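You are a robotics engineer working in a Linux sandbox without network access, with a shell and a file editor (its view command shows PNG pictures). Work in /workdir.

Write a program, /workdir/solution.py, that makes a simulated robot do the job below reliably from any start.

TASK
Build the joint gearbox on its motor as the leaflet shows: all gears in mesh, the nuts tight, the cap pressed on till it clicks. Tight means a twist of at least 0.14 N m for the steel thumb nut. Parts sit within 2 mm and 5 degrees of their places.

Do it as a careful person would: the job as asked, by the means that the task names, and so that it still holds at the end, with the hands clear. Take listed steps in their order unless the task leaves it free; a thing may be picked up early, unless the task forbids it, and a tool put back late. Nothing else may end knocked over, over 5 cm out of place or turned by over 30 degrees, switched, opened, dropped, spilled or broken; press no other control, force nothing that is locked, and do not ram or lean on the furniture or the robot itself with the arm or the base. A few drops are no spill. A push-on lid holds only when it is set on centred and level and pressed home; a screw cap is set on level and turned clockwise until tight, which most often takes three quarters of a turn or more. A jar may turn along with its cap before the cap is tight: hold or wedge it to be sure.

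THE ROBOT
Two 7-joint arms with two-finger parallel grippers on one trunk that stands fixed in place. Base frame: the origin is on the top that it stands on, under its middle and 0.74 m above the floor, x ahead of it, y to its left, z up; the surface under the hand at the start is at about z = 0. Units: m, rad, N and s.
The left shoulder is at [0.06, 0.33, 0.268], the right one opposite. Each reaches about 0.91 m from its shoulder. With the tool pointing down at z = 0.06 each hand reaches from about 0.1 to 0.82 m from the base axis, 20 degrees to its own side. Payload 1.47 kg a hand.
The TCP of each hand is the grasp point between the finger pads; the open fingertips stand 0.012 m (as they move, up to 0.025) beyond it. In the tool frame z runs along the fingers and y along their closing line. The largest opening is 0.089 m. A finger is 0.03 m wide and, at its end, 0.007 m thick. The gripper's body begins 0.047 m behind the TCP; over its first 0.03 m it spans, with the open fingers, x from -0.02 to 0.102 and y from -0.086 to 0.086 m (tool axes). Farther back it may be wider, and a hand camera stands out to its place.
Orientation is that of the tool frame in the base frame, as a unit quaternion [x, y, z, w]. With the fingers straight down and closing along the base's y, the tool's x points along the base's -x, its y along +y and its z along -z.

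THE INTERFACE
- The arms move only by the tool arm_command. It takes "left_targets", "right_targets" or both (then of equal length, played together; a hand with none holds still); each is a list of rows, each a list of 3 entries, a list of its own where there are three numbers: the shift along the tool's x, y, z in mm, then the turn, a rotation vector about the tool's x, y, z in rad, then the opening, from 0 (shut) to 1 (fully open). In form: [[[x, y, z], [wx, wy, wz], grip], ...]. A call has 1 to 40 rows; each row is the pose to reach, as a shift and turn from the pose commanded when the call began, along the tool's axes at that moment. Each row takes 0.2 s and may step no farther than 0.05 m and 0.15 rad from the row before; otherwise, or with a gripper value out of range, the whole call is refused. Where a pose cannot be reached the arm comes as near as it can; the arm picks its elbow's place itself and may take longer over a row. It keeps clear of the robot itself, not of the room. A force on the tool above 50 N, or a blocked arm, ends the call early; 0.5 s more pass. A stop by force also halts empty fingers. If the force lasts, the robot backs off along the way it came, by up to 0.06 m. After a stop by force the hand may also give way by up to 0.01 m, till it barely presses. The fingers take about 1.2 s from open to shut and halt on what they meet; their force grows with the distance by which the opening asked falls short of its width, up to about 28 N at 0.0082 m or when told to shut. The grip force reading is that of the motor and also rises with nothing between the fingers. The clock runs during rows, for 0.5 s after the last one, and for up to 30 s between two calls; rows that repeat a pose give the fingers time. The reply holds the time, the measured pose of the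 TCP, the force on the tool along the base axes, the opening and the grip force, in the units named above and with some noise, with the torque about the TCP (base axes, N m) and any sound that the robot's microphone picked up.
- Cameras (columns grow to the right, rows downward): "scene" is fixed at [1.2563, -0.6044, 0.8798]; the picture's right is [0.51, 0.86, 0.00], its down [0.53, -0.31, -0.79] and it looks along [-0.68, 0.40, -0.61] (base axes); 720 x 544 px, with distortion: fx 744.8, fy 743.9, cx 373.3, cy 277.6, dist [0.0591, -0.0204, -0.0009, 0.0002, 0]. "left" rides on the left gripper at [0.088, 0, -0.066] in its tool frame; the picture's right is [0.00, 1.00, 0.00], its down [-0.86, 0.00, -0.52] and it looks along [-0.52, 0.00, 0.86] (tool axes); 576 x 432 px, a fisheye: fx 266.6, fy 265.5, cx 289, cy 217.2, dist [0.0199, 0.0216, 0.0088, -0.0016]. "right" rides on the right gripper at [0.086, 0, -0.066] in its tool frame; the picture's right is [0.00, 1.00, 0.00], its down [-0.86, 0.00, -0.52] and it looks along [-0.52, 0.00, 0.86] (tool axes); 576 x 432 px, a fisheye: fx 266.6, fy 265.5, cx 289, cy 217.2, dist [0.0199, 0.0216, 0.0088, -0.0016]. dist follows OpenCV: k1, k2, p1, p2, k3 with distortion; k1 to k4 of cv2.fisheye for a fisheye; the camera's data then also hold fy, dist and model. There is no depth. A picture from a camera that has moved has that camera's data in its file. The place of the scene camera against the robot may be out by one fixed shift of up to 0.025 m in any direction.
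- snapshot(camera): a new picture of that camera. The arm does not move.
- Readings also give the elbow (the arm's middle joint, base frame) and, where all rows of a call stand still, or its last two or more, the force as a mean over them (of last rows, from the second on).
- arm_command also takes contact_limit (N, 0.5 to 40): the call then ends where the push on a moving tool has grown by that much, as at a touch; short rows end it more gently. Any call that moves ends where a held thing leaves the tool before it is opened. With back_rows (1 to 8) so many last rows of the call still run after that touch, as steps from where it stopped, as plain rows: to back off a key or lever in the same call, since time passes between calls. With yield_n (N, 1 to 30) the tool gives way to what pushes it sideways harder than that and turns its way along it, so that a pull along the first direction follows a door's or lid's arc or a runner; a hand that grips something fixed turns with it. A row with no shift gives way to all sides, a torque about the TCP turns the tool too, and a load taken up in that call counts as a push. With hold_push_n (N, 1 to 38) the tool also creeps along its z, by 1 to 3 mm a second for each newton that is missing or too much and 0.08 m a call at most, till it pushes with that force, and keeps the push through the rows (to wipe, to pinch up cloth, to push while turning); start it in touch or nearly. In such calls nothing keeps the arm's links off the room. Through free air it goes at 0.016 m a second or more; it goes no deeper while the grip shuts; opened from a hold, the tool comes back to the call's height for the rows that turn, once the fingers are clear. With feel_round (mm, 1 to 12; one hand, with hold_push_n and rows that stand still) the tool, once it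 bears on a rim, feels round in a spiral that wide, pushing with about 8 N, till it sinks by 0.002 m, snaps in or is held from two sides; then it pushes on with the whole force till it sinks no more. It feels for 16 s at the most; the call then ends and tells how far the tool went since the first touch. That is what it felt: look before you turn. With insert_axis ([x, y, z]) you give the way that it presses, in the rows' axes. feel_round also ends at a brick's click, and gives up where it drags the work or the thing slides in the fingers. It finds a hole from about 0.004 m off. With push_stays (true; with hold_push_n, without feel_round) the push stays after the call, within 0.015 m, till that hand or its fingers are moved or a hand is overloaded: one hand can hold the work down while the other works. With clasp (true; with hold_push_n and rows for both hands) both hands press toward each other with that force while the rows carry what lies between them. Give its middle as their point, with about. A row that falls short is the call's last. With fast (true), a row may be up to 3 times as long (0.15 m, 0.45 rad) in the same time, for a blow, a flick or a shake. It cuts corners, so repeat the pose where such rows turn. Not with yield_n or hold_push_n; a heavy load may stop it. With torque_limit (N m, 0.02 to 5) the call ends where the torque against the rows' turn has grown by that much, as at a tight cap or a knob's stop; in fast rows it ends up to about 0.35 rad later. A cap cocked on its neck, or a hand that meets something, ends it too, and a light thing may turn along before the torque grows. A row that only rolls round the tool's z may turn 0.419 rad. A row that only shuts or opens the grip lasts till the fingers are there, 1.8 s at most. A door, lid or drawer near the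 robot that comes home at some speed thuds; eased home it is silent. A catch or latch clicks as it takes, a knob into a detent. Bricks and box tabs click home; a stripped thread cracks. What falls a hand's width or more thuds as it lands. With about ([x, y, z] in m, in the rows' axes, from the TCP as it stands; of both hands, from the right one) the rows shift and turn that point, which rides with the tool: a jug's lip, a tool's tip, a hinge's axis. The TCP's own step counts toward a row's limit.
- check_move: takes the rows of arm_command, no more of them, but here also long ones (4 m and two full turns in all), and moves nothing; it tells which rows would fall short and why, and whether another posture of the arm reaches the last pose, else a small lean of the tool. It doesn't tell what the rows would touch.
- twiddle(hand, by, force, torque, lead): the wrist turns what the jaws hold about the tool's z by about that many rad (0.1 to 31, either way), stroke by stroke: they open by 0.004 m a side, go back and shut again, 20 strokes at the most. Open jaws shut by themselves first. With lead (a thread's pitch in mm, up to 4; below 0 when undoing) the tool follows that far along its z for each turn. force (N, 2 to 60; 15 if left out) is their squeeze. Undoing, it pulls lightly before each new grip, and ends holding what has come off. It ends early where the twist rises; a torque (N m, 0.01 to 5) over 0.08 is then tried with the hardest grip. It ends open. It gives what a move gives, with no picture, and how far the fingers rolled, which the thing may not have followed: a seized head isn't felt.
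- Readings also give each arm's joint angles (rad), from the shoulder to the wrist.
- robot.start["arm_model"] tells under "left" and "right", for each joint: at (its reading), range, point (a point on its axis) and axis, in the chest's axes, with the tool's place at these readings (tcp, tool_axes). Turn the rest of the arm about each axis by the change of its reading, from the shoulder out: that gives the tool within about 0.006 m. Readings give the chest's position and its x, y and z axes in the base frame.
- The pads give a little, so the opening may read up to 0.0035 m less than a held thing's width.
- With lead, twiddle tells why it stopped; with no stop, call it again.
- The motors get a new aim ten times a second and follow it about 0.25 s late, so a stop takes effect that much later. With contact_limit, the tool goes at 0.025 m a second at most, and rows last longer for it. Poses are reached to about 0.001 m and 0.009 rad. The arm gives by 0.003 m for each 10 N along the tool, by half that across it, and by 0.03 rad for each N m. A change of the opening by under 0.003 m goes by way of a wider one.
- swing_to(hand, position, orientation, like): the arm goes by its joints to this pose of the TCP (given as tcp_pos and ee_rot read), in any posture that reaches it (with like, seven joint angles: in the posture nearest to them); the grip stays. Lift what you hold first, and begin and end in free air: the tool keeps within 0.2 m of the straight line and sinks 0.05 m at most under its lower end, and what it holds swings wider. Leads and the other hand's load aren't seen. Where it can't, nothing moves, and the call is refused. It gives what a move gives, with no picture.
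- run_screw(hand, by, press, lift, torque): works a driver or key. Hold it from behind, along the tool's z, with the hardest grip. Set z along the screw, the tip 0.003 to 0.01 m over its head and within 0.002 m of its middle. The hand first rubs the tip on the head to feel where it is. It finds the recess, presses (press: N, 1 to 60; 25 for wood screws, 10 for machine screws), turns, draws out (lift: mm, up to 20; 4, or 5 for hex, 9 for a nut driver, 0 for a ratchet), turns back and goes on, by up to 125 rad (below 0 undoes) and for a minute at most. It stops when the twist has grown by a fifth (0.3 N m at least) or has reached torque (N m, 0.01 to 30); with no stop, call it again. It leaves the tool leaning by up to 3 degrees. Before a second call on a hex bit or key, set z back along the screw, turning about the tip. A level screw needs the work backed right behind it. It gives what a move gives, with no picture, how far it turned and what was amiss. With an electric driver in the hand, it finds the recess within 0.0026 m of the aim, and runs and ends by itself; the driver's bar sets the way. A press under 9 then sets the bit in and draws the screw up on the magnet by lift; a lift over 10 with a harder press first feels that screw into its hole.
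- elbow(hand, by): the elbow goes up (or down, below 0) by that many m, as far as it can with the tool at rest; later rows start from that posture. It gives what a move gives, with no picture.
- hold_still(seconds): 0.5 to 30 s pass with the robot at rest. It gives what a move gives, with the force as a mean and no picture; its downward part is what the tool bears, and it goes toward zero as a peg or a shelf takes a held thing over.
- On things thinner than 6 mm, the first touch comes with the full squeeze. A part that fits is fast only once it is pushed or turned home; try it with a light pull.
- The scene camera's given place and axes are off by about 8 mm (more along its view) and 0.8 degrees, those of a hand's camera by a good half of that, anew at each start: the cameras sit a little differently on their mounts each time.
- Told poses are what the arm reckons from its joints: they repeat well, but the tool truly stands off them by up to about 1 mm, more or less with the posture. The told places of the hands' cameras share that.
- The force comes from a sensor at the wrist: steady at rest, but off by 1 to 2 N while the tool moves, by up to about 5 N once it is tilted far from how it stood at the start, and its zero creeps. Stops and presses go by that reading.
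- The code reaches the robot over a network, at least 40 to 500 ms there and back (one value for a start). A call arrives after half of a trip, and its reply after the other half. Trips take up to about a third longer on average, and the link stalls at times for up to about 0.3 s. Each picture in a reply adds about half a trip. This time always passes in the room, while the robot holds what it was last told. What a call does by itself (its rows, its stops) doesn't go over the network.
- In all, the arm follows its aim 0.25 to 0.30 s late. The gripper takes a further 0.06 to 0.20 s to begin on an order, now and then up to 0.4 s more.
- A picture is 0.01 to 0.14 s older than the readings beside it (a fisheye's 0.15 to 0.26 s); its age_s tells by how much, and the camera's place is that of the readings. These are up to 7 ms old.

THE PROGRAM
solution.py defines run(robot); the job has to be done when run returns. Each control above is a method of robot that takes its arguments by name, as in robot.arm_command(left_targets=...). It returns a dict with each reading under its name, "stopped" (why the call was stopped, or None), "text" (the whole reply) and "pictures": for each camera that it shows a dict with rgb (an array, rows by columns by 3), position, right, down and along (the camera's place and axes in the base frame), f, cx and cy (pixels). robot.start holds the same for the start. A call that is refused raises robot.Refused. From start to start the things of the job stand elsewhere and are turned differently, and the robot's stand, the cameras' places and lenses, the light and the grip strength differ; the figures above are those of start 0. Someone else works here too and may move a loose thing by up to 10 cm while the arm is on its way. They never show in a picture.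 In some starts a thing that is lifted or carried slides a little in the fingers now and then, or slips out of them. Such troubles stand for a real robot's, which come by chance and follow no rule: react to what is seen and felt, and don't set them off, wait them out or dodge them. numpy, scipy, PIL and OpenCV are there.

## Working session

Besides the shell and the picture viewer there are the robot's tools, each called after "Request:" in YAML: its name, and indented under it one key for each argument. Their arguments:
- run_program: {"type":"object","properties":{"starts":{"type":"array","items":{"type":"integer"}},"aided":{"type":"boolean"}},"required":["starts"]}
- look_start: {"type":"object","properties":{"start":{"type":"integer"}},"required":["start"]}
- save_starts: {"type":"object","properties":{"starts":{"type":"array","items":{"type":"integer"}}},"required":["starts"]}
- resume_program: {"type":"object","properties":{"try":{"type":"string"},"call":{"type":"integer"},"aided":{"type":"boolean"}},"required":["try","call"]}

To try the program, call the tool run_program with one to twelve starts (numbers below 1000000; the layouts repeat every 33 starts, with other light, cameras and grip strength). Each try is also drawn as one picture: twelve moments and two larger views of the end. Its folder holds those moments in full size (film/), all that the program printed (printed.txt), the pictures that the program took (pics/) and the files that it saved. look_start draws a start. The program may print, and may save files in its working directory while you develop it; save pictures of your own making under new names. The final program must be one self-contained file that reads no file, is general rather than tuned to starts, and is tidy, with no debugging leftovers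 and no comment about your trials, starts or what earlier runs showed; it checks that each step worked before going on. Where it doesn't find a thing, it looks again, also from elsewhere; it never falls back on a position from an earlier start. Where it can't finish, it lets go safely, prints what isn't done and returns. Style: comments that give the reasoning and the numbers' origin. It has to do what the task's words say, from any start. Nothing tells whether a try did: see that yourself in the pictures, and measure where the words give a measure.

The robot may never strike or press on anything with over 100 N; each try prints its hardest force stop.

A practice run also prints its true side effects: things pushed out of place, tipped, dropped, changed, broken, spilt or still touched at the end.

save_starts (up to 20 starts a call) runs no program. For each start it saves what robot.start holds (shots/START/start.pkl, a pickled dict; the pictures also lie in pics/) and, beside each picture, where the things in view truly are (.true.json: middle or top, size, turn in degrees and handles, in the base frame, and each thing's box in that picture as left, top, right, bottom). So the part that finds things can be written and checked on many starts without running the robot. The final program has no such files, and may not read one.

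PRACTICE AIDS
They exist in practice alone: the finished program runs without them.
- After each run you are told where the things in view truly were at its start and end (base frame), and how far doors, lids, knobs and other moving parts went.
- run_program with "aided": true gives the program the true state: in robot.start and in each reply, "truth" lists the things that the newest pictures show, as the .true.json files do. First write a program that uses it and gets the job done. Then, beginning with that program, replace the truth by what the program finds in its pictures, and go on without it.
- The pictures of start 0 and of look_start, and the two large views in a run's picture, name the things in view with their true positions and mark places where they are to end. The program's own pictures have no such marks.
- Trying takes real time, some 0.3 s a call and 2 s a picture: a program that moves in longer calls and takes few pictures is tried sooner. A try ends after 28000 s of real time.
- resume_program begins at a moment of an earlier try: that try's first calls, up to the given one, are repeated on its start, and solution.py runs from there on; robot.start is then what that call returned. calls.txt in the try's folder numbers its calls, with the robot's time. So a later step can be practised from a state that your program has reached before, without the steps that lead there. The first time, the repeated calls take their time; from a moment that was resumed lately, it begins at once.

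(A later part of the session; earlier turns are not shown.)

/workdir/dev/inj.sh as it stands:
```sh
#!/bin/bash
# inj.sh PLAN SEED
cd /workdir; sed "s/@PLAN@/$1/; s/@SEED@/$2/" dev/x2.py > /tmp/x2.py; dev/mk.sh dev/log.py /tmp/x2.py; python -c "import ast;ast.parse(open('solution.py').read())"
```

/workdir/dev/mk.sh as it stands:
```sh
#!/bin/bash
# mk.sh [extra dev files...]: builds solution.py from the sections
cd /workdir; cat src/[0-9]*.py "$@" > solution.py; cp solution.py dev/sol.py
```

```bash
cd /workdir; sed -n 360,710p src/60_job.py
```

```text
    def check_motor(self, hand, view):
        """The motor stands loose, so sideways pushes can shift it."""
        motor, quality = track_motor(view, hand.motor)
        shift, spin = motor.middle - hand.motor.middle, motor.square - hand.motor.square
        note("motor", shift / MM, np.degrees(spin), quality)
        if quality > 0.3 and (np.linalg.norm(shift) > 0.0018 or abs(spin) > 0.035):
            spin *= abs(spin) > 0.02        # less than that is the fit's own error
            for each in self.hands:
                each.motor = Motor(each.motor.middle + shift, each.motor.square + spin, each.motor.stud + spin)
            self.room.motor, self.ring_angle = hand.motor, self.ring_angle + spin

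    def lift(self, hand):
        """Raises what has just been grasped; with care from the motor, where it may be caught."""
        part = hand.holding()
        outward = at_height(part.middle - self.room.motor.middle, 0)
        under_tray = RIM_OUTER + part.kind.radius + 0.003 - np.linalg.norm(outward)
        if part.middle[2] > TRAY_FLOOR - 0.01:
            return hand.go(hand.aim[0] + UP * (OVER_MOTOR - part.lowest), step=0.005, contact_limit=10)
        if under_tray > 0:
            hand.go(hand.aim[0] + unit(outward) * under_tray + UP * 0.004, step=0.005, contact_limit=10)
        hand.go(hand.aim[0] + UP * LIFT, step=0.012)

    def fetch(self, kind):
        """Picks up an upright part of that kind with upright fingers, and returns the hand. One that
        can't be taken so is first set down where it can."""
        for _ in range(10):
            part, grasp = self.approach(kind)
            hand, ready = grasp.reach.hand, part.standing and part is not self.stray and grasp.style == 0
            self.close_on(part, grasp)
            self.room.parts = [other for other in self.room.parts if other not in (part, self.stray)]
            self.lifted_at, self.stray = part.place, None
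            self.lift(hand)
            if ready:
                return hand
            self.put_down(hand)
        raise Trouble(f"the {kind.name} could not be stood upright within reach")

    def free_spots(self, hand):
        """Spots on the table for what a hand holds, the best first: with room round them, in easy reach,
        ahead of the robot's own columns, near by, and not where a part has been set down before."""
        room, steps = self.room, np.arange(-0.3, 0.31, 0.03)
        spots = room.motor.middle + np.array(list(itertools.product(steps, steps, [0]))) @ turn(UP * room.motor.square).T
        free = np.minimum(room.distance(spots + UP * 0.01), room.part_distance(spots)) - hand.held.kind.radius
        cost = (10 * np.maximum(0.09 - free, 0) + np.abs(apart(spots, hand.arm.shoulder) - 0.45)
                + 5 * np.maximum(0.22 - spots[:, 0], 0) + apart(spots, hand.place) / 2
                + sum(0.2 * (apart(spots, spot) < 0.05) for spot in self.used_spots))
        return spots[np.argsort(cost)[:12]]

    def put_down(self, hand):
        """Sets the held part on the table, as near to upright as the hand can lean."""
        held, kind, room = hand.held, hand.held.kind, self.room
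        spots = np.repeat(self.free_spots(hand), 8, 0)
        axis, lean = held.axes[:, 2], righting_lean(held)
        axes = pointing_down(np.arange(len(spots)) * np.pi / 4, lean)
        middles = axes @ (held.place + axis * kind.height / 2)
        places = spots - middles
        places[:, 2] = max(kind.underside((axes[0] @ axis)[2]) - middles[0, 2],
                           np.abs(axes[0, 2]) @ [FINGER_HALF_WIDTH, 0, tip_length(hand.width)])
        reach = hand.reach(places, axes, LIFT, extra=np.arange(len(spots)) // 8 * 0.1)
        if reach is None:
            raise Trouble(f"there is no free spot for the {kind.name}")
        hand.travel(reach.posture)
        high = hand.lower(reach.place - UP * 0.002, reach.axes, 0.025, limit=4)
        part = hand.holding()
        note("put down", kind.name, part.middle / MM, "lean", lean, "slope", np.degrees(part.slope), "low", part.lowest / MM, "high", high / MM)
        room.parts.append(Part(kind, at_height(part.middle, 0), part.angle, trust=2 + 10 * kind.radius))
        self.used_spots.append(part.middle)
        self.let_go(hand, HOVER, play=0.006)

    @staticmethod
    def let_go(hand, rise, play=0.0025):
        """Opens just enough to be free, as room is short on the motor, and rises."""
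        hand.held = None
        hand.grip(hand.width + 2 * play)
        hand.go(hand.aim[0] + UP * rise, step=0.012)

    # ---- Building ----

    def finger_room(self, motor, places, axes, opening):
        """For each tool pose on the motor, the least distance from the fingers to what stands there.
        Surfaces that they are meant to come close over are taken 2 mm lower."""
        soles = np.array([(x, side * (opening / 2 + out), tip_length(opening) - back)
                          for x in np.linspace(-1, 1, 7) * FINGER_HALF_WIDTH for side in (-1, 1)
                          for out, back in ((0, 0), (FINGER_THICKNESS, 0), (0.013, 0.012), (0.023, 0.031))])
        points = places[:, None] + soles @ axes.transpose(0, 2, 1)
        drums = [(None, SHAFT_RADIUS, SHAFT_TOP), (None, RIM_OUTER, TRAY_FLOOR - 0.002)]
        drums += [(stud, *size) for stud in range(3) for size in ((PIN_RADIUS, SHOULDER), (THREAD_RADIUS, STUD_TOP))]
        for kind, stud in self.built:
            drums += [(stud, radius, kind.home + top - 0.002 * (top == TEETH)) for radius, _, top in DRUMS.get(kind, ())]
            drums += [(arm, 0.01, NUT.home - 0.002) for arm in (None, 0, 1, 2) if kind is CARRIER]
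        z, radial = points[..., 2], apart(points, motor.middle)
        square = np.abs((points - motor.middle) @ turn(UP * motor.square))[..., :2].max(-1)
        gaps = [outside(apart(points, motor.seat(stud, 0)) - radius, z - top) for stud, radius, top in drums]
        gaps.append(outside(square - PLATE_HALF, z - PLATE_TOP + 0.002))
        if self.built:
            gaps.append(outside(np.maximum(RING_BORE - radial, radial - RIM_OUTER), z - RING.home - RING.height))
        return np.min(gaps, (0, 2))

    def reach_in(self, hand, places, axes, rise, width, opening):
        """The best of several tool poses on the motor, or None; 3 mm round the fingers is room enough."""
        room = np.minimum(*(self.finger_room(hand.motor, places, axes, size) for size in (width, opening)))
        if (room < -0.0015).all():
            return None
        extra = np.where(room < -0.0015, np.inf, 600 * np.maximum(0.003 - room, 0))
        reach = hand.reach(places, axes, rise, self.room.motor, extra, opening)
        if reach: note("fit room", room[reach.index] / MM)
        return reach

    def home_angles(self, kind, motor, stud):
        """The angles at which a part may go in. Teeth that meet have rolled equal arcs, so the
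        ring's turn from a gap facing the stud sets the turn of that planet and of the sun."""
        spoke = motor.stud + (stud or 0) * THIRD
        rolled = wrap(self.ring_angle - spoke, RING.period) * RING.repeats
        first = spoke + {PLANET: rolled / PLANET.repeats, SUN: -rolled / SUN.repeats}.get(kind, 0)
        count = kind.repeats if kind in (PLANET, SUN, CARRIER) else 24
        return first + np.arange(count) * 2 * np.pi / count

    def plan_fit(self, hand):
        """The best way to bring the held part home, and the stud that it goes on."""
        held, kind = hand.held, hand.held.kind
        studs = [stud for stud in range(3) if (kind, stud) not in self.built] if COUNTS[kind] > 1 else [None]
        options = [(stud, angle) for stud in studs for angle in self.home_angles(kind, hand.motor, stud)]
        axes = turn(np.outer([angle for _, angle in options], UP)) @ held.axes.T
        places = np.array([hand.motor.seat(stud, kind.home) for stud, _ in options]) - axes @ held.place
        reach = self.reach_in(hand, places, axes, OVER_MOTOR - kind.home, kind.width, kind.width + 0.005)
        if reach is None:
            raise Trouble(f"there is no room for the {hand.side} hand on the motor")
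        return reach, options[reach.index][0]

    def bring_near(self, hand, reach):
        """Stays low as far as the motor's side, if there is such a way."""
        part, middle = hand.holding(), self.room.motor.middle
        side = middle + unit(at_height(part.place - middle, 0)) * (RIM_OUTER + part.kind.radius + 0.035)
        place = side + UP * LIFT - reach.axes @ hand.held.place
        (posture,), (good,) = hand.arm.solve(place[None], reach.axes[None], reach.posture[None])
        if good and apart(part.place, middle) > apart(side, middle) and hand.slack(posture).min() > 0:
            with suppress(NoWay):
                hand.travel(posture)

    def carry(self, hand):
        """Takes the held part over its place, and allows for how it has shifted on the way."""
        reach, _ = self.plan_fit(hand)
        self.bring_near(hand, reach)
        for _ in range(3):
            hand.travel(reach.posture)
            view = hand.look()
            self.check_motor(hand, view)
            if self.check_hold(hand, view).slope > 0.12:
                raise Trouble(f"the {hand.held.kind.name} hangs askew in the fingers")
            reach, stud = self.plan_fit(hand)
            if apart(reach.place, hand.place) < 0.02 and np.linalg.norm(rotvec(hand.axes.T @ reach.axes)) < 0.35:
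                return reach, stud
        raise Trouble(f"the {hand.held.kind.name} keeps shifting in the fingers")

    def lay_in(self, hand, reach):
        """Lowers the ring into the tray. The rim is only 4.1 mm high, and the ring may have slid as far
        in the fingers, so it is the camera that tells whether it is down."""
        hand.lower(reach.place - UP * 0.0005, reach.axes, RIM_TOP - RING.home + 0.012, limit=8)
        for _ in range(3):
            ring = self.check_hold(hand, hand.look())
            note("high", (ring.place[2] - RING.home) / MM, np.degrees(ring.tilt), (hand.place - reach.place) / MM)
            if is_seated(ring):
                break
            if ring.slope > 0.02:    # one side is in the tray; that way lies the room for the other
                hand.move(hand.aim[0] + unit(at_height(ring.axes[:, 2], 0)) * 0.0015, step=0.001, contact_limit=8)
            else:
                hand.move(rest=1, hold_push_n=3, feel_round=4)
            hand.move(hand.aim[0] - UP * max(hand.holding().place[2] - RING.home + 0.001, 0), step=0.002, contact_limit=8)
        return True

    @staticmethod
    def slide_on(hand, reach):
        """Lowers a planet, the sun or the carrier over its posts. Where it bears on a post, the hand feels
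        round for the bore; where teeth bear on teeth, it turns the gear to and fro. That is 10 mm or more
        above the seat, so a stop below is the seat itself, met early by a part that has slid in the fingers."""
        kind = hand.held.kind
        hand.lower(reach.place - UP * 0.0005, reach.axes, SHAFT_TOP - kind.home + 0.012, limit=8)
        for attempt in range(6):
            high = hand.place[2] - reach.place[2]
            note("high", high / MM, (hand.place - reach.place) / MM)
            if high < (0.008 if attempt or kind is CARRIER else 0.002):
                return True
            if high < RING.height + 0.003 and kind is not CARRIER:
                hand.wiggle(kind.period / 2)
            else:
                hand.move(rest=1, hold_push_n=3, feel_round=4)
            hand.move(at_height(hand.aim[0], reach.place[2] - 0.0005), step=0.002, contact_limit=8)
        raise Trouble(f"the {kind.name} stays {high / MM:.0f} mm above its seat")

    def screw_on(self, hand, reach):
        """Sets a nut on its stud, turns it down and tells whether it came tight. Its thread, of pitch
        1 mm, begins 5.5 mm above its seat; the stud's top is 11 mm above it."""
        hand.lower(reach.place + UP * 0.005, reach.axes, 0.016, limit=3)
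        hand.move(rest=3, hold_push_n=4)
        for _ in range(3):
            nut = self.check_hold(hand, hand.look())
            note("nut high", (nut.place[2] - NUT.home) / MM, (hand.place - reach.place) / MM)
            if nut.place[2] < NUT.home + 0.008:
                break
            hand.move(rest=1, hold_push_n=4, feel_round=3)
        else:
            raise Trouble("the nut did not find its stud")
        hand.held = None
        hand.grip(hand.width + 0.005)
        axis, rolled = hand.place, 0
        while rolled < 70:      # twice the thread's 5.5 turns
            # The tool follows the lead only roughly, so the fingertips are set by the head's lower edge anew.
            foot = NUT.home + max(0.0055 - rolled / (2 * np.pi) * MM, 0)
            hand.move(at_height(hand.aim[0], foot + 0.005 + tip_length(NUT.width)), step=0.005)
            reply = hand.twiddle(by=11, lead=1.0, torque=NUT_TORQUE)
            rolled += max(reply.get("fingers rolled", 0), 5)
            note("twiddle", (hand.place - axis)[:2] / MM, (hand.place[2] - tip_length(NUT.width) - foot) / MM, (reply["stopped"] or "")[:60], reply.get("fingers rolled"), rolled)
            if "torque asked" in (reply["stopped"] or ""):
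                return True
        return False

    def press_on(self, hand, reach):
        """Pushes the cap onto the shaft and tells whether it clicked. That takes about 17 N, in its last
        millimetre; if it slides in the fingers before that, the shut fingertips press on its top."""
        hand.sounds = ""
        high = hand.lower(reach.place, reach.axes, SHAFT_TOP - CAP.home + 0.012, limit=5)
        note("cap high", high / MM)
        for _ in range(2):
            if high > 0.006:        # on the shaft's top, 12 mm above its seat
                hand.move(rest=1, hold_push_n=3, feel_round=4)
            hand.move(at_height(hand.aim[0], reach.place[2] - 0.008), step=0.001, contact_limit=24)
            high = hand.place[2] - reach.place[2]
            note("cap", (hand.place - reach.place) / MM, hand.sounds)
            if "snap" in hand.sounds:
                return True
            hand.move(hand.aim[0] + UP * 0.003)
        if high > 0.006:
            raise Trouble("the cap did not find the shaft")
        self.let_go(hand, 0.035)
        hand.grip(0.0)
        top = hand.motor.seat(None, CAP.home + CAP.height + tip_length(0))
        hand.lower(top - UP * 0.008, hand.aim[1], 0.02, limit=35)
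        return "snap" in hand.sounds

    def check_seat(self, hand, kind, stud):
        """Looks from three sides at a part that has been let go. Returns it and the views."""
        motor = hand.motor
        views = [hand.look()] + self.circle_round([hand], motor.seat(None, 0.16), yaw_of(hand.axes) + THIRD * np.array([1, 2]))
        seat = motor.seat(stud, kind.home)
        part, quality = inspect(views, kind, seat)
        note("inspect", len(views), kind.name, (part.place - seat) / MM, np.degrees(part.angle), np.degrees(part.tilt), quality)
        if kind in (RING, PLANET):      # the ring lies loose, and a planet may have turned it
            ring = part if kind is RING else inspect(views, RING, motor.seat(None, RING.home))[0]
            note("ring", np.degrees(ring.angle))
            self.ring_angle = ring.angle
        return part, views

    def take_back(self, hand, part):
        """Takes hold of a part on the motor and lifts it off; a nut is undone."""
        places, axes, width = top_grasps(part, 0.0)
        reach = self.reach_in(hand, places, axes, HOVER, width, width + 0.006)
        if reach is None:
            raise Trouble(f"the {part.kind.name} stands high, and there is no room to take it back")
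        hand.travel(reach.posture)
        hand.grip(width + 0.006)
        self.close_on(part, Grasp(reach, 0, width, width + 0.006))
        if part.kind is NUT:
            held, hand.held = hand.held, None
            for _ in range(4):
                reply = hand.twiddle(by=-11, lead=-1.0)
                note("undo", reply["stopped"], hand.width / MM)
                if reply["stopped"]:
                    break
            hand.grip(0.0)
            hand.held = held
        self.lifted_at = part.place
        self.lift(hand)

    def install(self, kind):
        hand = self.fetch(kind)
        fit = {RING: self.lay_in, NUT: self.screw_on, CAP: self.press_on}.get(kind, self.slide_on)
        for _ in range(4):
            reach, stud = self.carry(hand)
            felt = fit(hand, reach)
            self.let_go(hand, 0.16 - hand.place[2])
            # A black cap among the nuts shows too poorly; its click says more.
            if felt and kind is CAP:
                return self.built.append((kind, stud))
            part, views = self.check_seat(hand, kind, stud)
            if felt and is_seated(part):
                self.gallery = views
                return self.built.append((kind, stud))
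            note("TAKE BACK", felt)
            self.take_back(hand, part)
        raise Trouble(f"the {kind.name} does not go home")

    def recover(self, trouble):
        """Gets the hands empty and clear of things, and looks for what has been dropped."""
        if isinstance(trouble, Slip):
            self.tumbled.add(trouble.part.kind)
            self.room.parts = [part for part in self.room.parts if part is not self.stray]
            self.stray = Part(trouble.part.kind, self.room.motor.seat(None, TRAY_FLOOR), trust=2.5 + 10 * trouble.part.kind.radius)
            self.room.parts.append(self.stray)
        for hand in self.hands:
            if not hand.held and hand.jaws == 0:
                hand.grip(hand.width + 0.008)
            if hand.place[2] < 0.15 and hand.move(at_height(hand.place, 0.16), step=0.005, contact_limit=12):
                self.let_go(hand, 0.16 - hand.place[2])     # what it holds is caught
            if hand.held:
                self.put_down(hand)
        if isinstance(trouble, Slip):
            middle = at_height(self.lifted_at + trouble.part.place, 0.5) / 2
            for view in self.circle_round(self.hands, middle, bearing(self.room.motor.middle - middle) + np.array([0, 2, -2])):
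                spot(view, self.room)

    def persist(self, step, tries, trouble=None):
        """Does a step, and after a mishap tidies up and does it again."""
        for _ in range(tries):
            try:
                if trouble:
                    self.recover(trouble)
                return step()
            except Lost:
                raise
            except Trouble as new:
                print(f"Trying again: {new}")
                note("TROUBLE", new)
                trouble = new
        raise trouble

    def stand_clear(self):
        """Leaves both hands empty, open and well above the work."""
        for hand in self.hands:
            if hand.place[2] < 0.24:
                hand.move(at_height(hand.place, 0.25))
            hand.grip(FULL_OPENING)


def run(robot):
    job = Job(robot)
    steps = [kind for kind, count in COUNTS.items() for _ in range(count)]
    try:
        job.persist(job.get_ready, 3)
        for kind in steps:
            job.persist(lambda: job.install(kind), 12)
        print("The gearbox is built.")
    except Trouble as trouble:
        print(f"Stopped, as {trouble}. Not fitted: {', '.join(kind.name for kind in steps[len(job.built):])}.")
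    try:
        job.persist(job.stand_clear, 3, Trouble())
    except Trouble as trouble:
        print(f"The hands are not clear, as {trouble}.")
```

```bash
cd /workdir; cat dev/log.py dev/x2.py dev/fake.py
```

```text
# ---- development only ----
import pickle, time, traceback
LOG = []; STATE = {"t": 0, "job": None, "last": {}}
np.set_printoptions(precision=1, suppress=True, linewidth=200)
def note(*a):
    if a[0] == "TROUBLE":
        j = STATE["job"]; r = j.room
        STATE.setdefault("troubles", []).append(dict(t=STATE["t"], pic=len(LOG), last=STATE["last"], motor=r.motor and vars(r.motor), leaflet=r.leaflet, wall=r.wall, doubt=r.doubt,
            parts=[(p.kind.name, p.pose, p.trust) for p in r.parts], trace=traceback.format_exc()))
    with open("notes.txt", "a") as f: print("t%.0f" % STATE["t"], *[("%.2f" % x if isinstance(x, (float, np.floating)) else x) for x in a], file=f)
class Spy:
    def __init__(s, robot): s.r = robot; s.start = robot.start; s.Refused = robot.Refused
    def __getattr__(s, name):
        def f(**k):
            o = getattr(s.r, name)(**k)
            if "t" in o: STATE["t"] = o["t"]; STATE["last"] = {a: b for a, b in o.items() if a not in ("pictures", "truth")}
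            if (o.get("stopped") and "changed by as much" not in o["stopped"]) or o.get("heard") or any("reach," in a for a in o): note("   <", name, (o.get("stopped") or "")[:80], o.get("heard", ""), [b[:100] for a, b in o.items() if "reach," in a] or "")
            if name == "snapshot":
                p = dict(o["pictures"][k["camera"]]); p["rgb"] = cv2.imencode(".png", p["rgb"])[1]
                job = STATE["job"]; h = [h for h in job.hands if h.side == k["camera"]]; h = h[0] if h else None
                held = h and h.held and (h.held.kind.name, h.held.place.copy(), h.held.axes.copy())
                LOG.append(dict(cam=k["camera"], pic=p, last=STATE["last"], truth=o.get("truth"), mount=h and h.mount.copy(), held=held,
                                who=[fr.name for fr in traceback.extract_stack()[-5:-1]]))
                for t in o.get("truth") or []:
                    if "leaflet" not in t["name"] and t["tilt"] > 3 and (t["name"], t["tilt"]) not in STATE.setdefault("tilts", set()):
                        STATE["tilts"].add((t["name"], t["tilt"])); note("   TILTED", len(LOG) - 1, t["name"], t["centre"], t["tilt"])
            return o
        return f
_run, _init = run, Job.__init__
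def _init2(self, robot): _init(self, robot); STATE["job"] = self
Job.__init__ = _init2
def run(robot):
    t0 = time.time()
    try: _run(Spy(robot))
    finally:
        pickle.dump(dict(start={k: v for k, v in robot.start.items() if k != "pictures"}, startpics=robot.start["pictures"], log=LOG, troubles=STATE.get('troubles')), open("log.pkl", "wb"))
        note("END built", len(STATE["job"].built), "real %.0f s" % (time.time() - t0), "pics", len(LOG))

# ---- experiment: drop parts on purpose ----
PLAN = @PLAN@
def truth_of(job, kind, tag):
    hand = job.hands[0]
    o = job.robot.r.snapshot(camera="scene")
    key = {RING: "ring", PLANET: "planet", SUN: "sun", CARRIER: "carrier", NUT: "nut", CAP: "cap"}[kind]
    note("   TRUTH", tag, [((np.array(t["centre"]) / MM).round(1).tolist(), t["tilt"]) for t in o.get("truth") or [] if key in t["name"] and "block" not in t["name"]], "motor", job.room.motor.middle / MM)
_near = Job.bring_near
def near(self, hand, reach):
    if "rng" not in STATE:
        STATE["rng"] = np.random.default_rng(int(abs(self.robot.start["left_tcp_pos"][0]) * 1e4) + @SEED@); STATE["dropped"] = set()
    rng, kind, room = STATE["rng"], hand.held.kind, self.room
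    _near(self, hand, reach)
    key = len(self.built)
    if key in STATE["dropped"]: return
    STATE["dropped"].add(key)
    how = rng.choice(PLAN.get(kind.name.split()[0], [""]))
    if how == "": return
    if how == "motor":
        start = hand.place.copy(); hand.travel(reach.posture)
        hand.go(hand.place + unit(at_height(start - hand.place, 0)) * rng.uniform(0.003, 0.075))
    if how == "topple":
        grid = np.array(list(itertools.product(np.arange(-0.3, 0.31, 0.03), repeat=2)))
        spots = room.motor.middle + np.c_[grid, np.zeros(len(grid))]
        free = np.minimum(room.distance(spots + UP * 0.01), room.part_distance(spots)) - 0.02
        worth = np.minimum(free, 0.05) * 10 - apart(spots, hand.place) + rng.uniform(0, .2, len(spots))
        spots = spots[np.argsort(-worth)[:6]]
        axes = np.tile(pointing_down(np.arange(8) * np.pi / 4, -1.05), (6, 1, 1))
        reach = hand.reach(np.repeat(spots, 8, 0) + UP * rng.uniform(0.035, 0.07) - axes @ hand.held.place, axes, 0.05, extra=rng.uniform(0, 1, 48))
        if reach is None: return
        hand.travel(reach.posture); hand.go(reach.place, reach.axes)
    part, hand.held = hand.holding(), None
    hand.grip(hand.width + 0.012); hand.grip(0.0)
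    note("INJECT", how, kind.name, part.place / MM); truth_of(self, kind, "")
    raise Slip(part)
Job.bring_near = near
class Abort(Exception): pass
_rec = Job.recover
def rec(self, trouble):
    n = STATE.setdefault("n", {}); n[len(self.built)] = n.get(len(self.built), 0) + 1
    if n[len(self.built)] > 5: raise Lost("dev abort")
    _rec(self, trouble)
Job.recover = rec
_inst = Job.install
def inst(self, kind):
    if kind.name.split()[0] == PLAN.get("stop"): raise Lost("dev stop")
    _inst(self, kind)
Job.install = inst
_seat = Job.check_seat
def seat(self, hand, kind, stud):
    part, views = _seat(self, hand, kind, stud)
    key = ("back", kind)
    if kind.name.split()[0] in PLAN.get("back", ()) and key not in STATE:
        STATE[key] = 1; note("INJECT back", kind.name)
        global is_seated
        keep = is_seated
        def once(p):
            global is_seated
            is_seated = keep; return False
        is_seated = once
    return part, views
Job.check_seat = seat
_move = Hand.move
def mv(self, *a, **k):
    if PLAN.get("softcap") and k.get("contact_limit") == 24: k["contact_limit"] = 7
    return _move(self, *a, **k)
Hand.move = mv
"""kinematic stand-in for the robot: tests the planning only"""
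import sys; from d0 import *
import sol
LOG=[]
def note(*a): LOG.append(' '.join(str(np.round(x,1)) if isinstance(x,(np.ndarray,float)) else str(x) for x in a))
sol.note=note
class Sim:
    class Refused(Exception): pass
    def __init__(s,d):
        s.start=d; s.arm={h:Arm(h,d) for h in SIDES}; s.q={h:np.array(d[h+'_joint angles']) for h in SIDES}; s.w={h:.0888 for h in SIDES}; s.n={'swing':0,'rows':0,'look':0}; s.path=[]; s.sweep=0
    def reply(s,**k):
        o=dict(stopped=None,text='',**k)
        for h in SIDES:
            (p,),(R,)=s.arm[h].tool(s.q[h]); o.update({h+'_tcp_pos':p,h+'_ee_rot':Rotation.from_matrix(R).as_quat(),h+'_joint angles':s.q[h],h+'_grip_width':s.w[h]})
        return o
    def swing_to(s,hand,position,orientation,like):
        s.path.append((hand,s.q[hand].copy(),np.array(like),dict(s.q))); s.sweep+=np.abs(np.array(like)-s.q[hand]).max(); s.q[hand]=np.array(like); s.n['swing']+=1; return s.reply()
    def arm_command(s,left_targets=None,right_targets=None,**k):
        h,rows=('left',left_targets) if left_targets else ('right',right_targets); (p,),(R,)=s.arm[h].tool(s.q[h]); d,w,g=rows[-1]
        P=p+R@np.array(d)*MM
        if k.get('contact_limit')==24: P=p
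        q=s.q[h][None]
        for d_,w_,_ in rows[:-1]:
            if not k: q,ok=s.arm[h].solve((p+R@np.array(d_)*MM)[None],(R@turn(w_))[None],q)
        q,ok=s.arm[h].solve(P[None],(R@turn(w))[None],q)
        if not ok[0]: LOG.append(f'LINE not ok {h} {q.round(2)}')
        s.q[h]=q[0]; s.w[h]=g*FULL_OPENING if g>0 else s.width; s.n['rows']+=len(rows); return s.reply(heard='snap')
    def check_move(s,**k): return {'text':'ok'}
    def hold_still(s,seconds): return s.reply()
    def twiddle(s,**k): o=s.reply(); o['stopped']='torque asked'; return o
def trial(st):
    LOG.clear(); d=start(st); T=truth(st); r=Sim(d); tr=Room(); trueroom(tr,T)
    def look(h): r.n['look']+=1; return True
    Hand.look=look
    sol.calibrate=lambda v,t,m:(t,Motor(tr.motor.middle,tr.motor.square),0.); sol.find_stud=lambda v,m:tr.motor.stud
    sol.spot=lambda v,room,missing=None:None; sol.measure=lambda v,p,s:(replace(p),1.); sol.refit=lambda v,p,w,s:(p,1.); sol.locate=lambda v,p,x:(p,1.); sol.track_motor=lambda v,m:(m,1.); sol.identify=None; sol.inspect=lambda v,k,s:(Part(k,s,.03),1.)
    def size_up(j):
        j.room.motor,j.room.leaflet,j.room.wall,j.room.doubt,j.room.parts=tr.motor,tr.leaflet,tr.wall,.02,list(tr.parts)
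        for p in tr.parts: p.trust=2.
    Job.size_up=size_up
    def set_room(j,v,m,doubt): j.room.motor=m; j.room.doubt=doubt
    Job.set_room=set_room
    if not hasattr(Job,'_inst'): Job._inst=Job.install
    def inst(j,k): r.kind=k; j._inst(k); r.job=j
    Job.install=inst
    if not hasattr(Job,'_close'): Job._close=Job.close_on
    def close(j,p,g): r.width=g.width; j._close(p,g)
    Job.close_on=close
    n={k:sum(p.kind is k for p in tr.parts) for k in COUNTS}; sol.COUNTS.update({k:(3 if k in(PLANET,NUT) else 1) for k in COUNTS})
    t0=time.time()
    try: sol.run(r)
    except Trouble as e: LOG.append(f'FATAL {e}')
    leans=[l.split()[1] for l in LOG if l.startswith('style') and l.split()[1]!='0']
    rooms=[l.split()[-1] for l in LOG if l.startswith('fit room')]
    print(st,'seen',sum(n.values()),'built',len(r.job.built) if hasattr(r,'job') else 0,r.n,'sweep %.0f'%r.sweep,'%.0fs'%(time.time()-t0),''.join(l.split()[1][0] for l in LOG if l.startswith('measured')),leans,'rooms',rooms[1::2],*sorted(set(l for l in LOG if l.split()[0] in('TROUBLE','FATAL','LINE'))),flush=True)
    return r
if __name__=='__main__':
    for st in map(int,sys.argv[1:]): trial(st)
```

```bash
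cd /workdir; dev/mk.sh; cd dev; (OMP_NUM_THREADS=1 nohup python fake.py 18 $(seq 0 17) $(seq 19 32) > /tmp/fake_all.txt 2>&1 &); sleep 8; cd ..; dev/inj.sh "dict(thumb=['motor'],shaft=['motor'],back=['ring','planet','sun','carrier','thumb'],softcap=1)" 0; sleep 60; cat /tmp/fake_all.txt
```

```text
The gearbox is built.
18 seen 10 built 10 {'swing': 62, 'rows': 1140, 'look': 85} sweep 103 4s llllllllllrrrrlr ['1', '1', '2', '1', '1', '1'] rooms ['5.0', '3.4', '1.4', '3.5', '1.3', '1.5', '4.0', '4.0', '3.5', '4.0']
The gearbox is built.
0 seen 10 built 10 {'swing': 51, 'rows': 852, 'look': 75} sweep 93 3s llllllrrrrr ['1'] rooms ['7.9', '1.4', '1.4', '2.2', '2.5', '1.4', '3.5', '4.0', '4.0', '4.0']
The gearbox is built.
1 seen 10 built 10 {'swing': 55, 'rows': 830, 'look': 75} sweep 91 3s llrlllrrrrr ['1'] rooms ['7.9', '1.6', '1.6', '1.4', '1.3', '1.5', '4.0', '4.0', '4.0', '4.0']
The gearbox is built.
2 seen 10 built 10 {'swing': 58, 'rows': 930, 'look': 77} sweep 97 4s lllllrrllrll ['1', '2'] rooms ['7.9', '2.0', '3.5', '1.4', '2.3', '2.5', '4.0', '4.0', '4.0', '4.0']
The gearbox is built.
3 seen 10 built 10 {'swing': 56, 'rows': 1068, 'look': 81} sweep 96 4s rllllllllrllll ['2', '2', '1', '1'] rooms ['7.9', '3.4', '3.4', '3.5', '2.5', '1.4', '4.0', '4.0', '3.5', '4.0']
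The gearbox is built.
4 seen 10 built 10 {'swing': 56, 'rows': 917, 'look': 77} sweep 92 3s rrrllllrrrrr ['1', '1'] rooms ['3.0', '2.8', '2.0', '3.5', '2.3', '2.5', '3.5', '4.0', '4.0', '4.0']
The gearbox is built.
5 seen 10 built 10 {'swing': 54, 'rows': 926, 'look': 77} sweep 93 4s lllllllllrrr ['1', '2'] rooms ['5.0', '2.8', '1.4', '1.4', '2.3', '1.4', '4.0', '3.5', '3.5', '4.0']
The gearbox is built.
6 seen 10 built 10 {'swing': 49, 'rows': 898, 'look': 77} sweep 84 3s lllrrrrrrrrr ['1', '1'] rooms ['6.8', '2.8', '3.5', '3.4', '2.5', '1.4', '4.0', '3.5', '3.5', '4.0']
The gearbox is built.
7 seen 10 built 10 {'swing': 58, 'rows': 903, 'look': 77} sweep 105 4s lllrlllrrrrl ['2', '1'] rooms ['7.7', '3.5', '3.4', '2.7', '1.3', '1.4', '4.0', '4.0', '4.0', '4.0']
The gearbox is built.
8 seen 10 built 10 {'swing': 51, 'rows': 899, 'look': 77} sweep 95 3s llllllllllll ['1', '2'] rooms ['6.8', '2.7', '1.4', '3.5', '2.3', '1.4', '4.0', '3.5', '4.0', '4.0']
The gearbox is built.
9 seen 10 built 10 {'swing': 56, 'rows': 931, 'look': 77} sweep 94 3s llrlllllrrrr ['1', '1'] rooms ['6.8', '3.5', '1.6', '2.0', '2.5', '2.5', '4.0', '4.0', '4.0', '4.0']
The gearbox is built.
10 seen 10 built 10 {'swing': 57, 'rows': 819, 'look': 75} sweep 98 3s rlrllrlllll ['1'] rooms ['7.9', '2.2', '2.2', '3.5', '2.5', '1.4', '3.5', '3.5', '3.5', '4.0']
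The gearbox is built.
11 seen 10 built 10 {'swing': 51, 'rows': 839, 'look': 75} sweep 100 4s rrllllllrll ['1'] rooms ['6.8', '1.4', '3.4', '2.7', '2.3', '1.4', '4.0', '4.0', '4.0', '4.0']
The gearbox is built.
12 seen 10 built 10 {'swing': 57, 'rows': 837, 'look': 75} sweep 92 3s lrrllllrrrr ['1'] rooms ['6.8', '2.8', '3.4', '2.0', '2.3', '1.4', '4.0', '4.0', '4.0', '4.0']
The gearbox is built.
13 seen 10 built 10 {'swing': 56, 'rows': 965, 'look': 79} sweep 98 3s llrrrrrrlrrrr ['1', '1', '1'] rooms ['5.0', '2.7', '2.0', '2.7', '2.3', '2.5', '4.0', '4.0', '4.0', '4.0']
The gearbox is built.
14 seen 10 built 10 {'swing': 53, 'rows': 772, 'look': 73} sweep 101 4s rrllrrrlll [] rooms ['7.7', '2.0', '2.2', '1.6', '2.5', '1.5', '4.0', '4.0', '3.5', '4.0']
The gearbox is built.
15 seen 10 built 10 {'swing': 61, 'rows': 996, 'look': 79} sweep 107 5s rlrrlllrrllll ['1', '2', '1'] rooms ['7.9', '2.2', '2.8', '1.4', '2.5', '1.4', '4.0', '4.1', '4.0', '4.0']
The gearbox is built.
16 seen 10 built 10 {'swing': 52, 'rows': 799, 'look': 73} sweep 92 3s rrrrlllrrr [] rooms ['7.7', '2.7', '2.2', '2.1', '2.3', '1.4', '4.0', '4.0', '4.0', '4.0']
The gearbox is built.
17 seen 10 built 10 {'swing': 57, 'rows': 881, 'look': 75} sweep 104 4s llrllrrllrr ['2'] rooms ['4.0', '2.1', '3.4', '1.6', '2.5', '1.5', '4.0', '4.0', '4.0', '4.0']
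```

Request:
run_program:
  starts: [18,4,11,13,16,17]
  aided: true

```text
start 18: the program ran to its end; ended at 2383 s after 999 calls; force stops 0; side effects: drive nut2 is still touched; picture: runs/028_start18/film.png
truly, at the start (base frame, m): ring gear middle [0.409, 0.285, 0.009], turned -173.0 degrees; planet gear middle [0.413, -0.014, 0.012], turned 77.0 degrees; planet gear middle [0.57, 0.233, 0.012], turned 164.0 degrees; planet gear middle [0.509, 0.14, 0.012], turned -140.0 degrees; sun gear middle [0.336, 0.149, 0.012], turned 28.0 degrees; carrier plate middle [0.155, -0.062, 0.017], turned -116.0 degrees; steel thumb nut middle [0.069, -0.195, 0.007], turned 52.0 degrees; steel thumb nut middle [0.095, 0.047, 0.007], turned -50.0 degrees; steel thumb nut middle [0.193, -0.25, 0.007], turned 77.0 degrees; shaft cap middle [0.16, 0.156, 0.011], turned -119.0 degrees; gearbox leaflet middle [0.523, -0.151, 0.133], turned -126.0 degrees; joint motor middle [0.283, 0.028, 0.047], turned -135.0 degrees; round wooden block middle [0.149, -0.059, 0.007], turned 142.0 degrees
truly, at the end (base frame, m): ring gear middle [0.282, 0.028, 0.061], turned -94.0 degrees; planet gear middle [0.25, 0.02, 0.064], turned 59.0 degrees; planet gear middle [0.291, 0.06, 0.064], turned 179.0 degrees; planet gear middle [0.307, 0.004, 0.064], turned -86.0 degrees; sun gear middle [0.282, 0.028, 0.064], turned -26.0 degrees; carrier plate middle [0.287, 0.023, 0.079], turned -134.0 degrees; steel thumb nut middle [0.307, 0.004, 0.088], turned 158.0 degrees; steel thumb nut middle [0.291, 0.061, 0.088], turned 163.0 degrees; steel thumb nut middle [0.25, 0.019, 0.088], turned 101.0 degrees; shaft cap middle [0.251, 0.054, 0.063], turned -120.0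 degrees; joint motor middle [0.283, 0.028, 0.047], turned -135.0 degrees; round wooden block middle [0.149, -0.059, 0.007], turned 142.0 degrees; gearbox leaflet middle [0.523, -0.151, 0.133], turned -126.0 degrees
Trying again: the thumb nut slipped out of the fingers
Trying again: the thumb nut slipped out of the fingers
Trying again: the left hand stopped 6 mm short
Trying again: the thumb nut slipped out of the fingers
Trying again: the shaft cap slipped out of the fingers
Trying again: the fingers met something beside the shaft cap
Trying again: the fingers met something beside the shaft cap
Trying again: the fingers met something beside the shaft cap
Trying again: the fingers met something beside the shaft cap
Trying again: the fingers met something beside the shaft cap
Stopped, as dev abort. Not fitted: shaft cap.
The hands are not clear, as dev abort.

start 4: the program ran to its end; ended at 6426 s after 2275 calls; force stops 0; side effects: none; picture: runs/028_start4/film.png
truly, at the start (base frame, m): ring gear middle [0.259, 0.108, 0.009], turned 162.0 degrees; planet gear middle [0.196, -0.13, 0.012], turned 101.0 degrees; planet gear middle [0.134, 0.062, 0.012], turned -64.0 degrees; planet gear middle [0.309, -0.097, 0.012], turned 101.0 degrees; sun gear middle [0.412, -0.216, 0.012], turned 157.0 degrees; carrier plate middle [0.762, 0.056, 0.017], turned 37.0 degrees; steel thumb nut middle [0.507, -0.143, 0.007], turned 142.0 degrees; steel thumb nut middle [0.614, -0.136, 0.007], turned -109.0 degrees; steel thumb nut middle [0.767, -0.132, 0.007], turned 169.0 degrees; shaft cap middle [0.671, -0.087, 0.011], turned -133.0 degrees; joint motor middle [0.53, 0.03, 0.047], turned 0.0 degrees; gearbox leaflet middle [0.6, 0.286,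 0.133], turned 0.0 degrees
truly, at the end (base frame, m): ring gear middle [0.53, 0.03, 0.061], turned 86.0 degrees; planet gear middle [0.53, 0.064, 0.064], turned 6.0 degrees; planet gear middle [0.559, 0.013, 0.064], turned 125.0 degrees; planet gear middle [0.501, 0.013, 0.064], turned 150.0 degrees; sun gear middle [0.53, 0.03, 0.064], turned -165.0 degrees; carrier plate middle [0.53, 0.037, 0.079], turned 0.0 degrees; steel thumb nut middle [0.53, -0.013, 0.062], turned 23.0 degrees; steel thumb nut middle [0.559, 0.013, 0.088], turned -113.0 degrees; steel thumb nut middle [0.501, 0.013, 0.088], turned 31.0 degrees; shaft cap middle [0.671, -0.087, 0.011], turned -133.0 degrees; joint motor middle [0.53, 0.03, 0.047], turned 0.0 degrees; gearbox leaflet middle [0.599, 0.289, 0.133], turned -1.0 degrees; round wooden block middle [0.766, 0.051, 0.007], turned -65.0 degrees
Trying again: what the fingers closed on was not as wide as a planet gear
Trying again: the planet gear slipped out of the fingers
Trying again: the thumb nut slipped out of the fingers
Trying again: the thumb nut slipped out of the fingers
Trying again: the thumb nut slipped out of the fingers
Trying again: no thumb nut could be measured
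Trying again: no thumb nut could be measured
Trying again: no thumb nut could be measured
Trying again: no thumb nut could be measured
Trying again: no thumb nut could be measured
Trying again: no thumb nut could be measured
Stopped, as dev abort. Not fitted: thumb nut, shaft cap.
The hands are not clear, as dev abort.

start 11: the program ran to its end; ended at 3928 s after 2068 calls; force stops 0; side effects: none; picture: runs/028_start11/film.png
truly, at the start (base frame, m): ring gear middle [0.199, 0.154, 0.009], turned 48.0 degrees; planet gear middle [0.29, 0.462, 0.012], turned -73.0 degrees; planet gear middle [0.461, 0.439, 0.012], turned 12.0 degrees; planet gear middle [0.28, 0.32, 0.012], turned 2.0 degrees; sun gear middle [0.272, 0.383, 0.012], turned 81.0 degrees; carrier plate middle [0.386, -0.122, 0.017], turned -61.0 degrees; steel thumb nut middle [0.131, -0.139, 0.007], turned 176.0 degrees; steel thumb nut middle [0.525, -0.261, 0.007], turned 157.0 degrees; steel thumb nut middle [0.362, -0.024, 0.007], turned -93.0 degrees; shaft cap middle [0.442, -0.031, 0.011], turned -104.0 degrees; gearbox leaflet middle [0.61, 0.026, 0.133], turned -81.0 degrees; joint motor middle [0.38, 0.12, 0.047], turned -90.0 degrees; round wooden block middle [0.38, -0.125, 0.007], turned -163.0 degrees
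truly, at the end (base frame, m): ring gear middle [0.38, 0.119, 0.061], turned 111.0 degrees; planet gear middle [0.363, 0.091, 0.064], turned -98.0 degrees; planet gear middle [0.414, 0.12, 0.064], turned -26.0 degrees; planet gear middle [0.363, 0.149, 0.064], turned 48.0 degrees; sun gear middle [0.38, 0.12, 0.064], turned 92.0 degrees; carrier plate middle [0.387, 0.12, 0.079], turned -90.0 degrees; steel thumb nut middle [0.363, 0.091, 0.088], turned -163.0 degrees; steel thumb nut middle [0.391, 0.081, 0.063], turned -62.0 degrees; steel thumb nut middle [0.363, 0.149, 0.088], turned -99.0 degrees; shaft cap middle [0.442, -0.031, 0.011], turned -104.0 degrees; gearbox leaflet middle [0.611, 0.027, 0.133], turned -81.0 degrees; joint motor middle [0.38, 0.12, 0.047], turned -90.0 degrees; round wooden block middle [0.38, -0.125, 0.007], turned -163.0 degrees
Trying again: the thumb nut slipped out of the fingers
Trying again: the thumb nut slipped out of the fingers
Trying again: the thumb nut slipped out of the fingers
Trying again: no thumb nut could be measured
Trying again: no thumb nut could be measured
Trying again: no thumb nut could be measured
Trying again: no thumb nut could be measured
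Trying again: no thumb nut could be measured
Stopped, as dev abort. Not fitted: thumb nut, shaft cap.
The hands are not clear, as dev abort.

start 13: the program ran to its end; ended at 1574 s after 677 calls; force stops 0; side effects: carrier is still touched; picture: runs/028_start13/film.png
truly, at the start (base frame, m): ring gear middle [0.501, -0.169, 0.009], turned 129.0 degrees; planet gear middle [0.332, -0.019, 0.012], turned -127.0 degrees; planet gear middle [0.171, 0.196, 0.012], turned -27.0 degrees; planet gear middle [0.272, -0.244, 0.012], turned -98.0 degrees; sun gear middle [0.322, -0.109, 0.012], turned -91.0 degrees; carrier plate middle [0.772, 0.043, 0.017], turned -3.0 degrees; steel thumb nut middle [0.803, -0.19, 0.007], turned -9.0 degrees; steel thumb nut middle [0.651, -0.162, 0.007], turned 113.0 degrees; steel thumb nut middle [0.662, 0.068, 0.007], turned -129.0 degrees; shaft cap middle [0.66, -0.057, 0.011], turned -162.0 degrees; joint motor middle [0.53, 0.03, 0.047], turned 0.0 degrees; gearbox leaflet middle [0.644, 0.277, 0.133], turned 11.0 degrees
truly, at the end (base frame, m): ring gear middle [0.53, 0.029, 0.061], turned -85.0 degrees; planet gear middle [0.53, 0.063, 0.064], turned -112.0 degrees; planet gear middle [0.501, 0.013, 0.064], turned -41.0 degrees; planet gear middle [0.559, 0.012, 0.064], turned -42.0 degrees; sun gear middle [0.53, 0.029, 0.064], turned -106.0 degrees; carrier plate middle [0.529, 0.036, 0.079], turned 0.0 degrees; steel thumb nut middle [0.559, 0.013, 0.088], turned -77.0 degrees; steel thumb nut middle [0.566, 0.044, 0.059], turned 52.0 degrees; steel thumb nut middle [0.595, 0.033, 0.018], turned 33.0 degrees; shaft cap middle [0.66, -0.057, 0.011], turned -162.0 degrees; joint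 motor middle [0.53, 0.03, 0.047], turned 0.0 degrees; round wooden block middle [0.772, 0.036, 0.007], turned -105.0 degrees; gearbox leaflet middle [0.644, 0.277, 0.133], turned 11.0 degrees
Trying again: the thumb nut slipped out of the fingers
Trying again: the thumb nut slipped out of the fingers
Trying again: the fingers met something beside the thumb nut
Trying again: the fingers met something beside the thumb nut
Trying again: the fingers met something beside the thumb nut
Trying again: the fingers met something beside the thumb nut
Trying again: the fingers met something beside the thumb nut
Stopped, as dev abort. Not fitted: thumb nut, thumb nut, shaft cap.
The hands are not clear, as dev abort.

start 16: the program ran to its end; ended at 5333 s after 1982 calls; force stops 0; side effects: none; picture: runs/028_start16/film.png
truly, at the start (base frame, m): ring gear middle [0.219, 0.353, 0.009], turned 50.0 degrees; planet gear middle [0.35, 0.23, 0.012], turned 1.0 degrees; planet gear middle [0.235, -0.019, 0.012], turned -14.0 degrees; planet gear middle [0.219, 0.157, 0.012], turned -88.0 degrees; sun gear middle [0.391, 0.388, 0.012], turned -114.0 degrees; carrier plate middle [0.36, -0.036, 0.017], turned -81.0 degrees; steel thumb nut middle [0.505, -0.143, 0.007], turned -108.0 degrees; steel thumb nut middle [0.397, -0.169, 0.007], turned -51.0 degrees; steel thumb nut middle [0.249, -0.158, 0.007], turned -20.0 degrees; shaft cap middle [0.457, -0.216, 0.011], turned -100.0 degrees; round wooden block middle [0.353, -0.037, 0.007], turned 177.0 degrees; joint motor middle [0.38, 0.12, 0.047], turned -90.0 degrees; gearbox leaflet middle [0.67, 0.054, 0.133], turned -95.0 degrees
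truly, at the end (base frame, m): ring gear middle [0.381, 0.115, 0.061], turned 132.0 degrees; planet gear middle [0.365, 0.085, 0.064], turned 174.0 degrees; planet gear middle [0.414, 0.117, 0.064], turned 78.0 degrees; planet gear middle [0.362, 0.144, 0.064], turned 101.0 degrees; sun gear middle [0.38, 0.115, 0.064], turned -151.0 degrees; carrier plate middle [0.387, 0.115, 0.079], turned -88.0 degrees; steel thumb nut middle [0.397, 0.082, 0.059], turned 104.0 degrees; steel thumb nut middle [0.365, 0.085, 0.088], turned -84.0 degrees; steel thumb nut middle [0.414, 0.117, 0.088], turned 120.0 degrees; shaft cap middle [0.457, -0.216, 0.011], turned -100.0 degrees; gearbox leaflet middle [0.67, 0.054, 0.133], turned -95.0 degrees; black lab book middle [0.63, -0.66, 0.007], turned -87.0 degrees; round wooden block middle [0.353, -0.037, 0.007], turned 177.0 degrees
Trying again: the thumb nut slipped out of the fingers
Trying again: the thumb nut slipped out of the fingers
Trying again: what the fingers closed on was not as wide as a thumb nut
Trying again: no thumb nut could be measured
Trying again: no thumb nut could be measured
Trying again: no thumb nut could be measured
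Trying again: no thumb nut could be measured
Trying again: no thumb nut could be measured
Trying again: no thumb nut could be measured
Stopped, as dev abort. Not fitted: thumb nut, shaft cap.
The hands are not clear, as dev abort.

start 17: the program ran to its end; ended at 8718 s after 4369 calls; force stops 0; side effects: none; picture: runs/028_start17/film.png
truly, at the start (base frame, m): ring gear middle [0.415, 0.397, 0.009], turned -25.0 degrees; planet gear middle [0.377, 0.55, 0.012], turned 93.0 degrees; planet gear middle [0.234, 0.167, 0.012], turned -76.0 degrees; planet gear middle [0.299, 0.054, 0.012], turned -111.0 degrees; sun gear middle [0.451, 0.549, 0.012], turned -49.0 degrees; carrier plate middle [0.423, 0.034, 0.017], turned -92.0 degrees; steel thumb nut middle [0.352, -0.165, 0.007], turned 30.0 degrees; steel thumb nut middle [0.181, 0.292, 0.007], turned 18.0 degrees; steel thumb nut middle [0.122, 0.084, 0.007], turned -131.0 degrees; shaft cap middle [0.566, -0.067, 0.011], turned 5.0 degrees; round wooden block middle [0.416, 0.035, 0.007], turned 166.0 degrees; gearbox leaflet middle [0.635, 0.294, 0.133], turned -86.0 degrees; joint motor middle [0.38, 0.22, 0.047], turned -90.0 degrees
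truly, at the end (base frame, m): ring gear middle [0.38, 0.22, 0.061], turned -25.0 degrees; planet gear middle [0.414, 0.22, 0.064], turned 24.0 degrees; planet gear middle [0.363, 0.249, 0.064], turned -73.0 degrees; planet gear middle [0.363, 0.19, 0.064], turned -71.0 degrees; sun gear middle [0.38, 0.22, 0.064], turned -60.0 degrees; carrier plate middle [0.387, 0.22, 0.079], turned -90.0 degrees; steel thumb nut middle [0.363, 0.191, 0.088], turned 144.0 degrees; steel thumb nut middle [0.181, 0.292, 0.007], turned 18.0 degrees; steel thumb nut middle [0.363, 0.249, 0.088], turned 24.0 degrees; shaft cap middle [0.566, -0.067, 0.011], turned 5.0 degrees; gearbox leaflet middle [0.635, 0.294, 0.133], turned -86.0 degrees; round wooden block middle [0.416, 0.035, 0.007], turned 166.0 degrees; black lab book middle [0.63, -0.56, 0.007], turned -87.0 degrees; joint motor middle [0.38, 0.22, 0.047], turned -90.0 degrees; hurdle post middle [0.4, -0.578, 0.069], turned -90.0 degrees; hurdle post middle [0.4, -0.642, 0.069], turned -90.0 degrees
Trying again: the planet gear slipped out of the fingers
Trying again: the thumb nut slipped out of the fingers
Trying again: the thumb nut slipped out of the fingers
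Trying again: no thumb nut could be measured
Trying again: no thumb nut could be measured
Trying again: no thumb nut could be measured
Trying again: no thumb nut could be measured
Trying again: no thumb nut could be measured
Trying again: no thumb nut could be measured
Stopped, as dev abort. Not fitted: thumb nut, shaft cap.
The hands are not clear, as dev abort.
```

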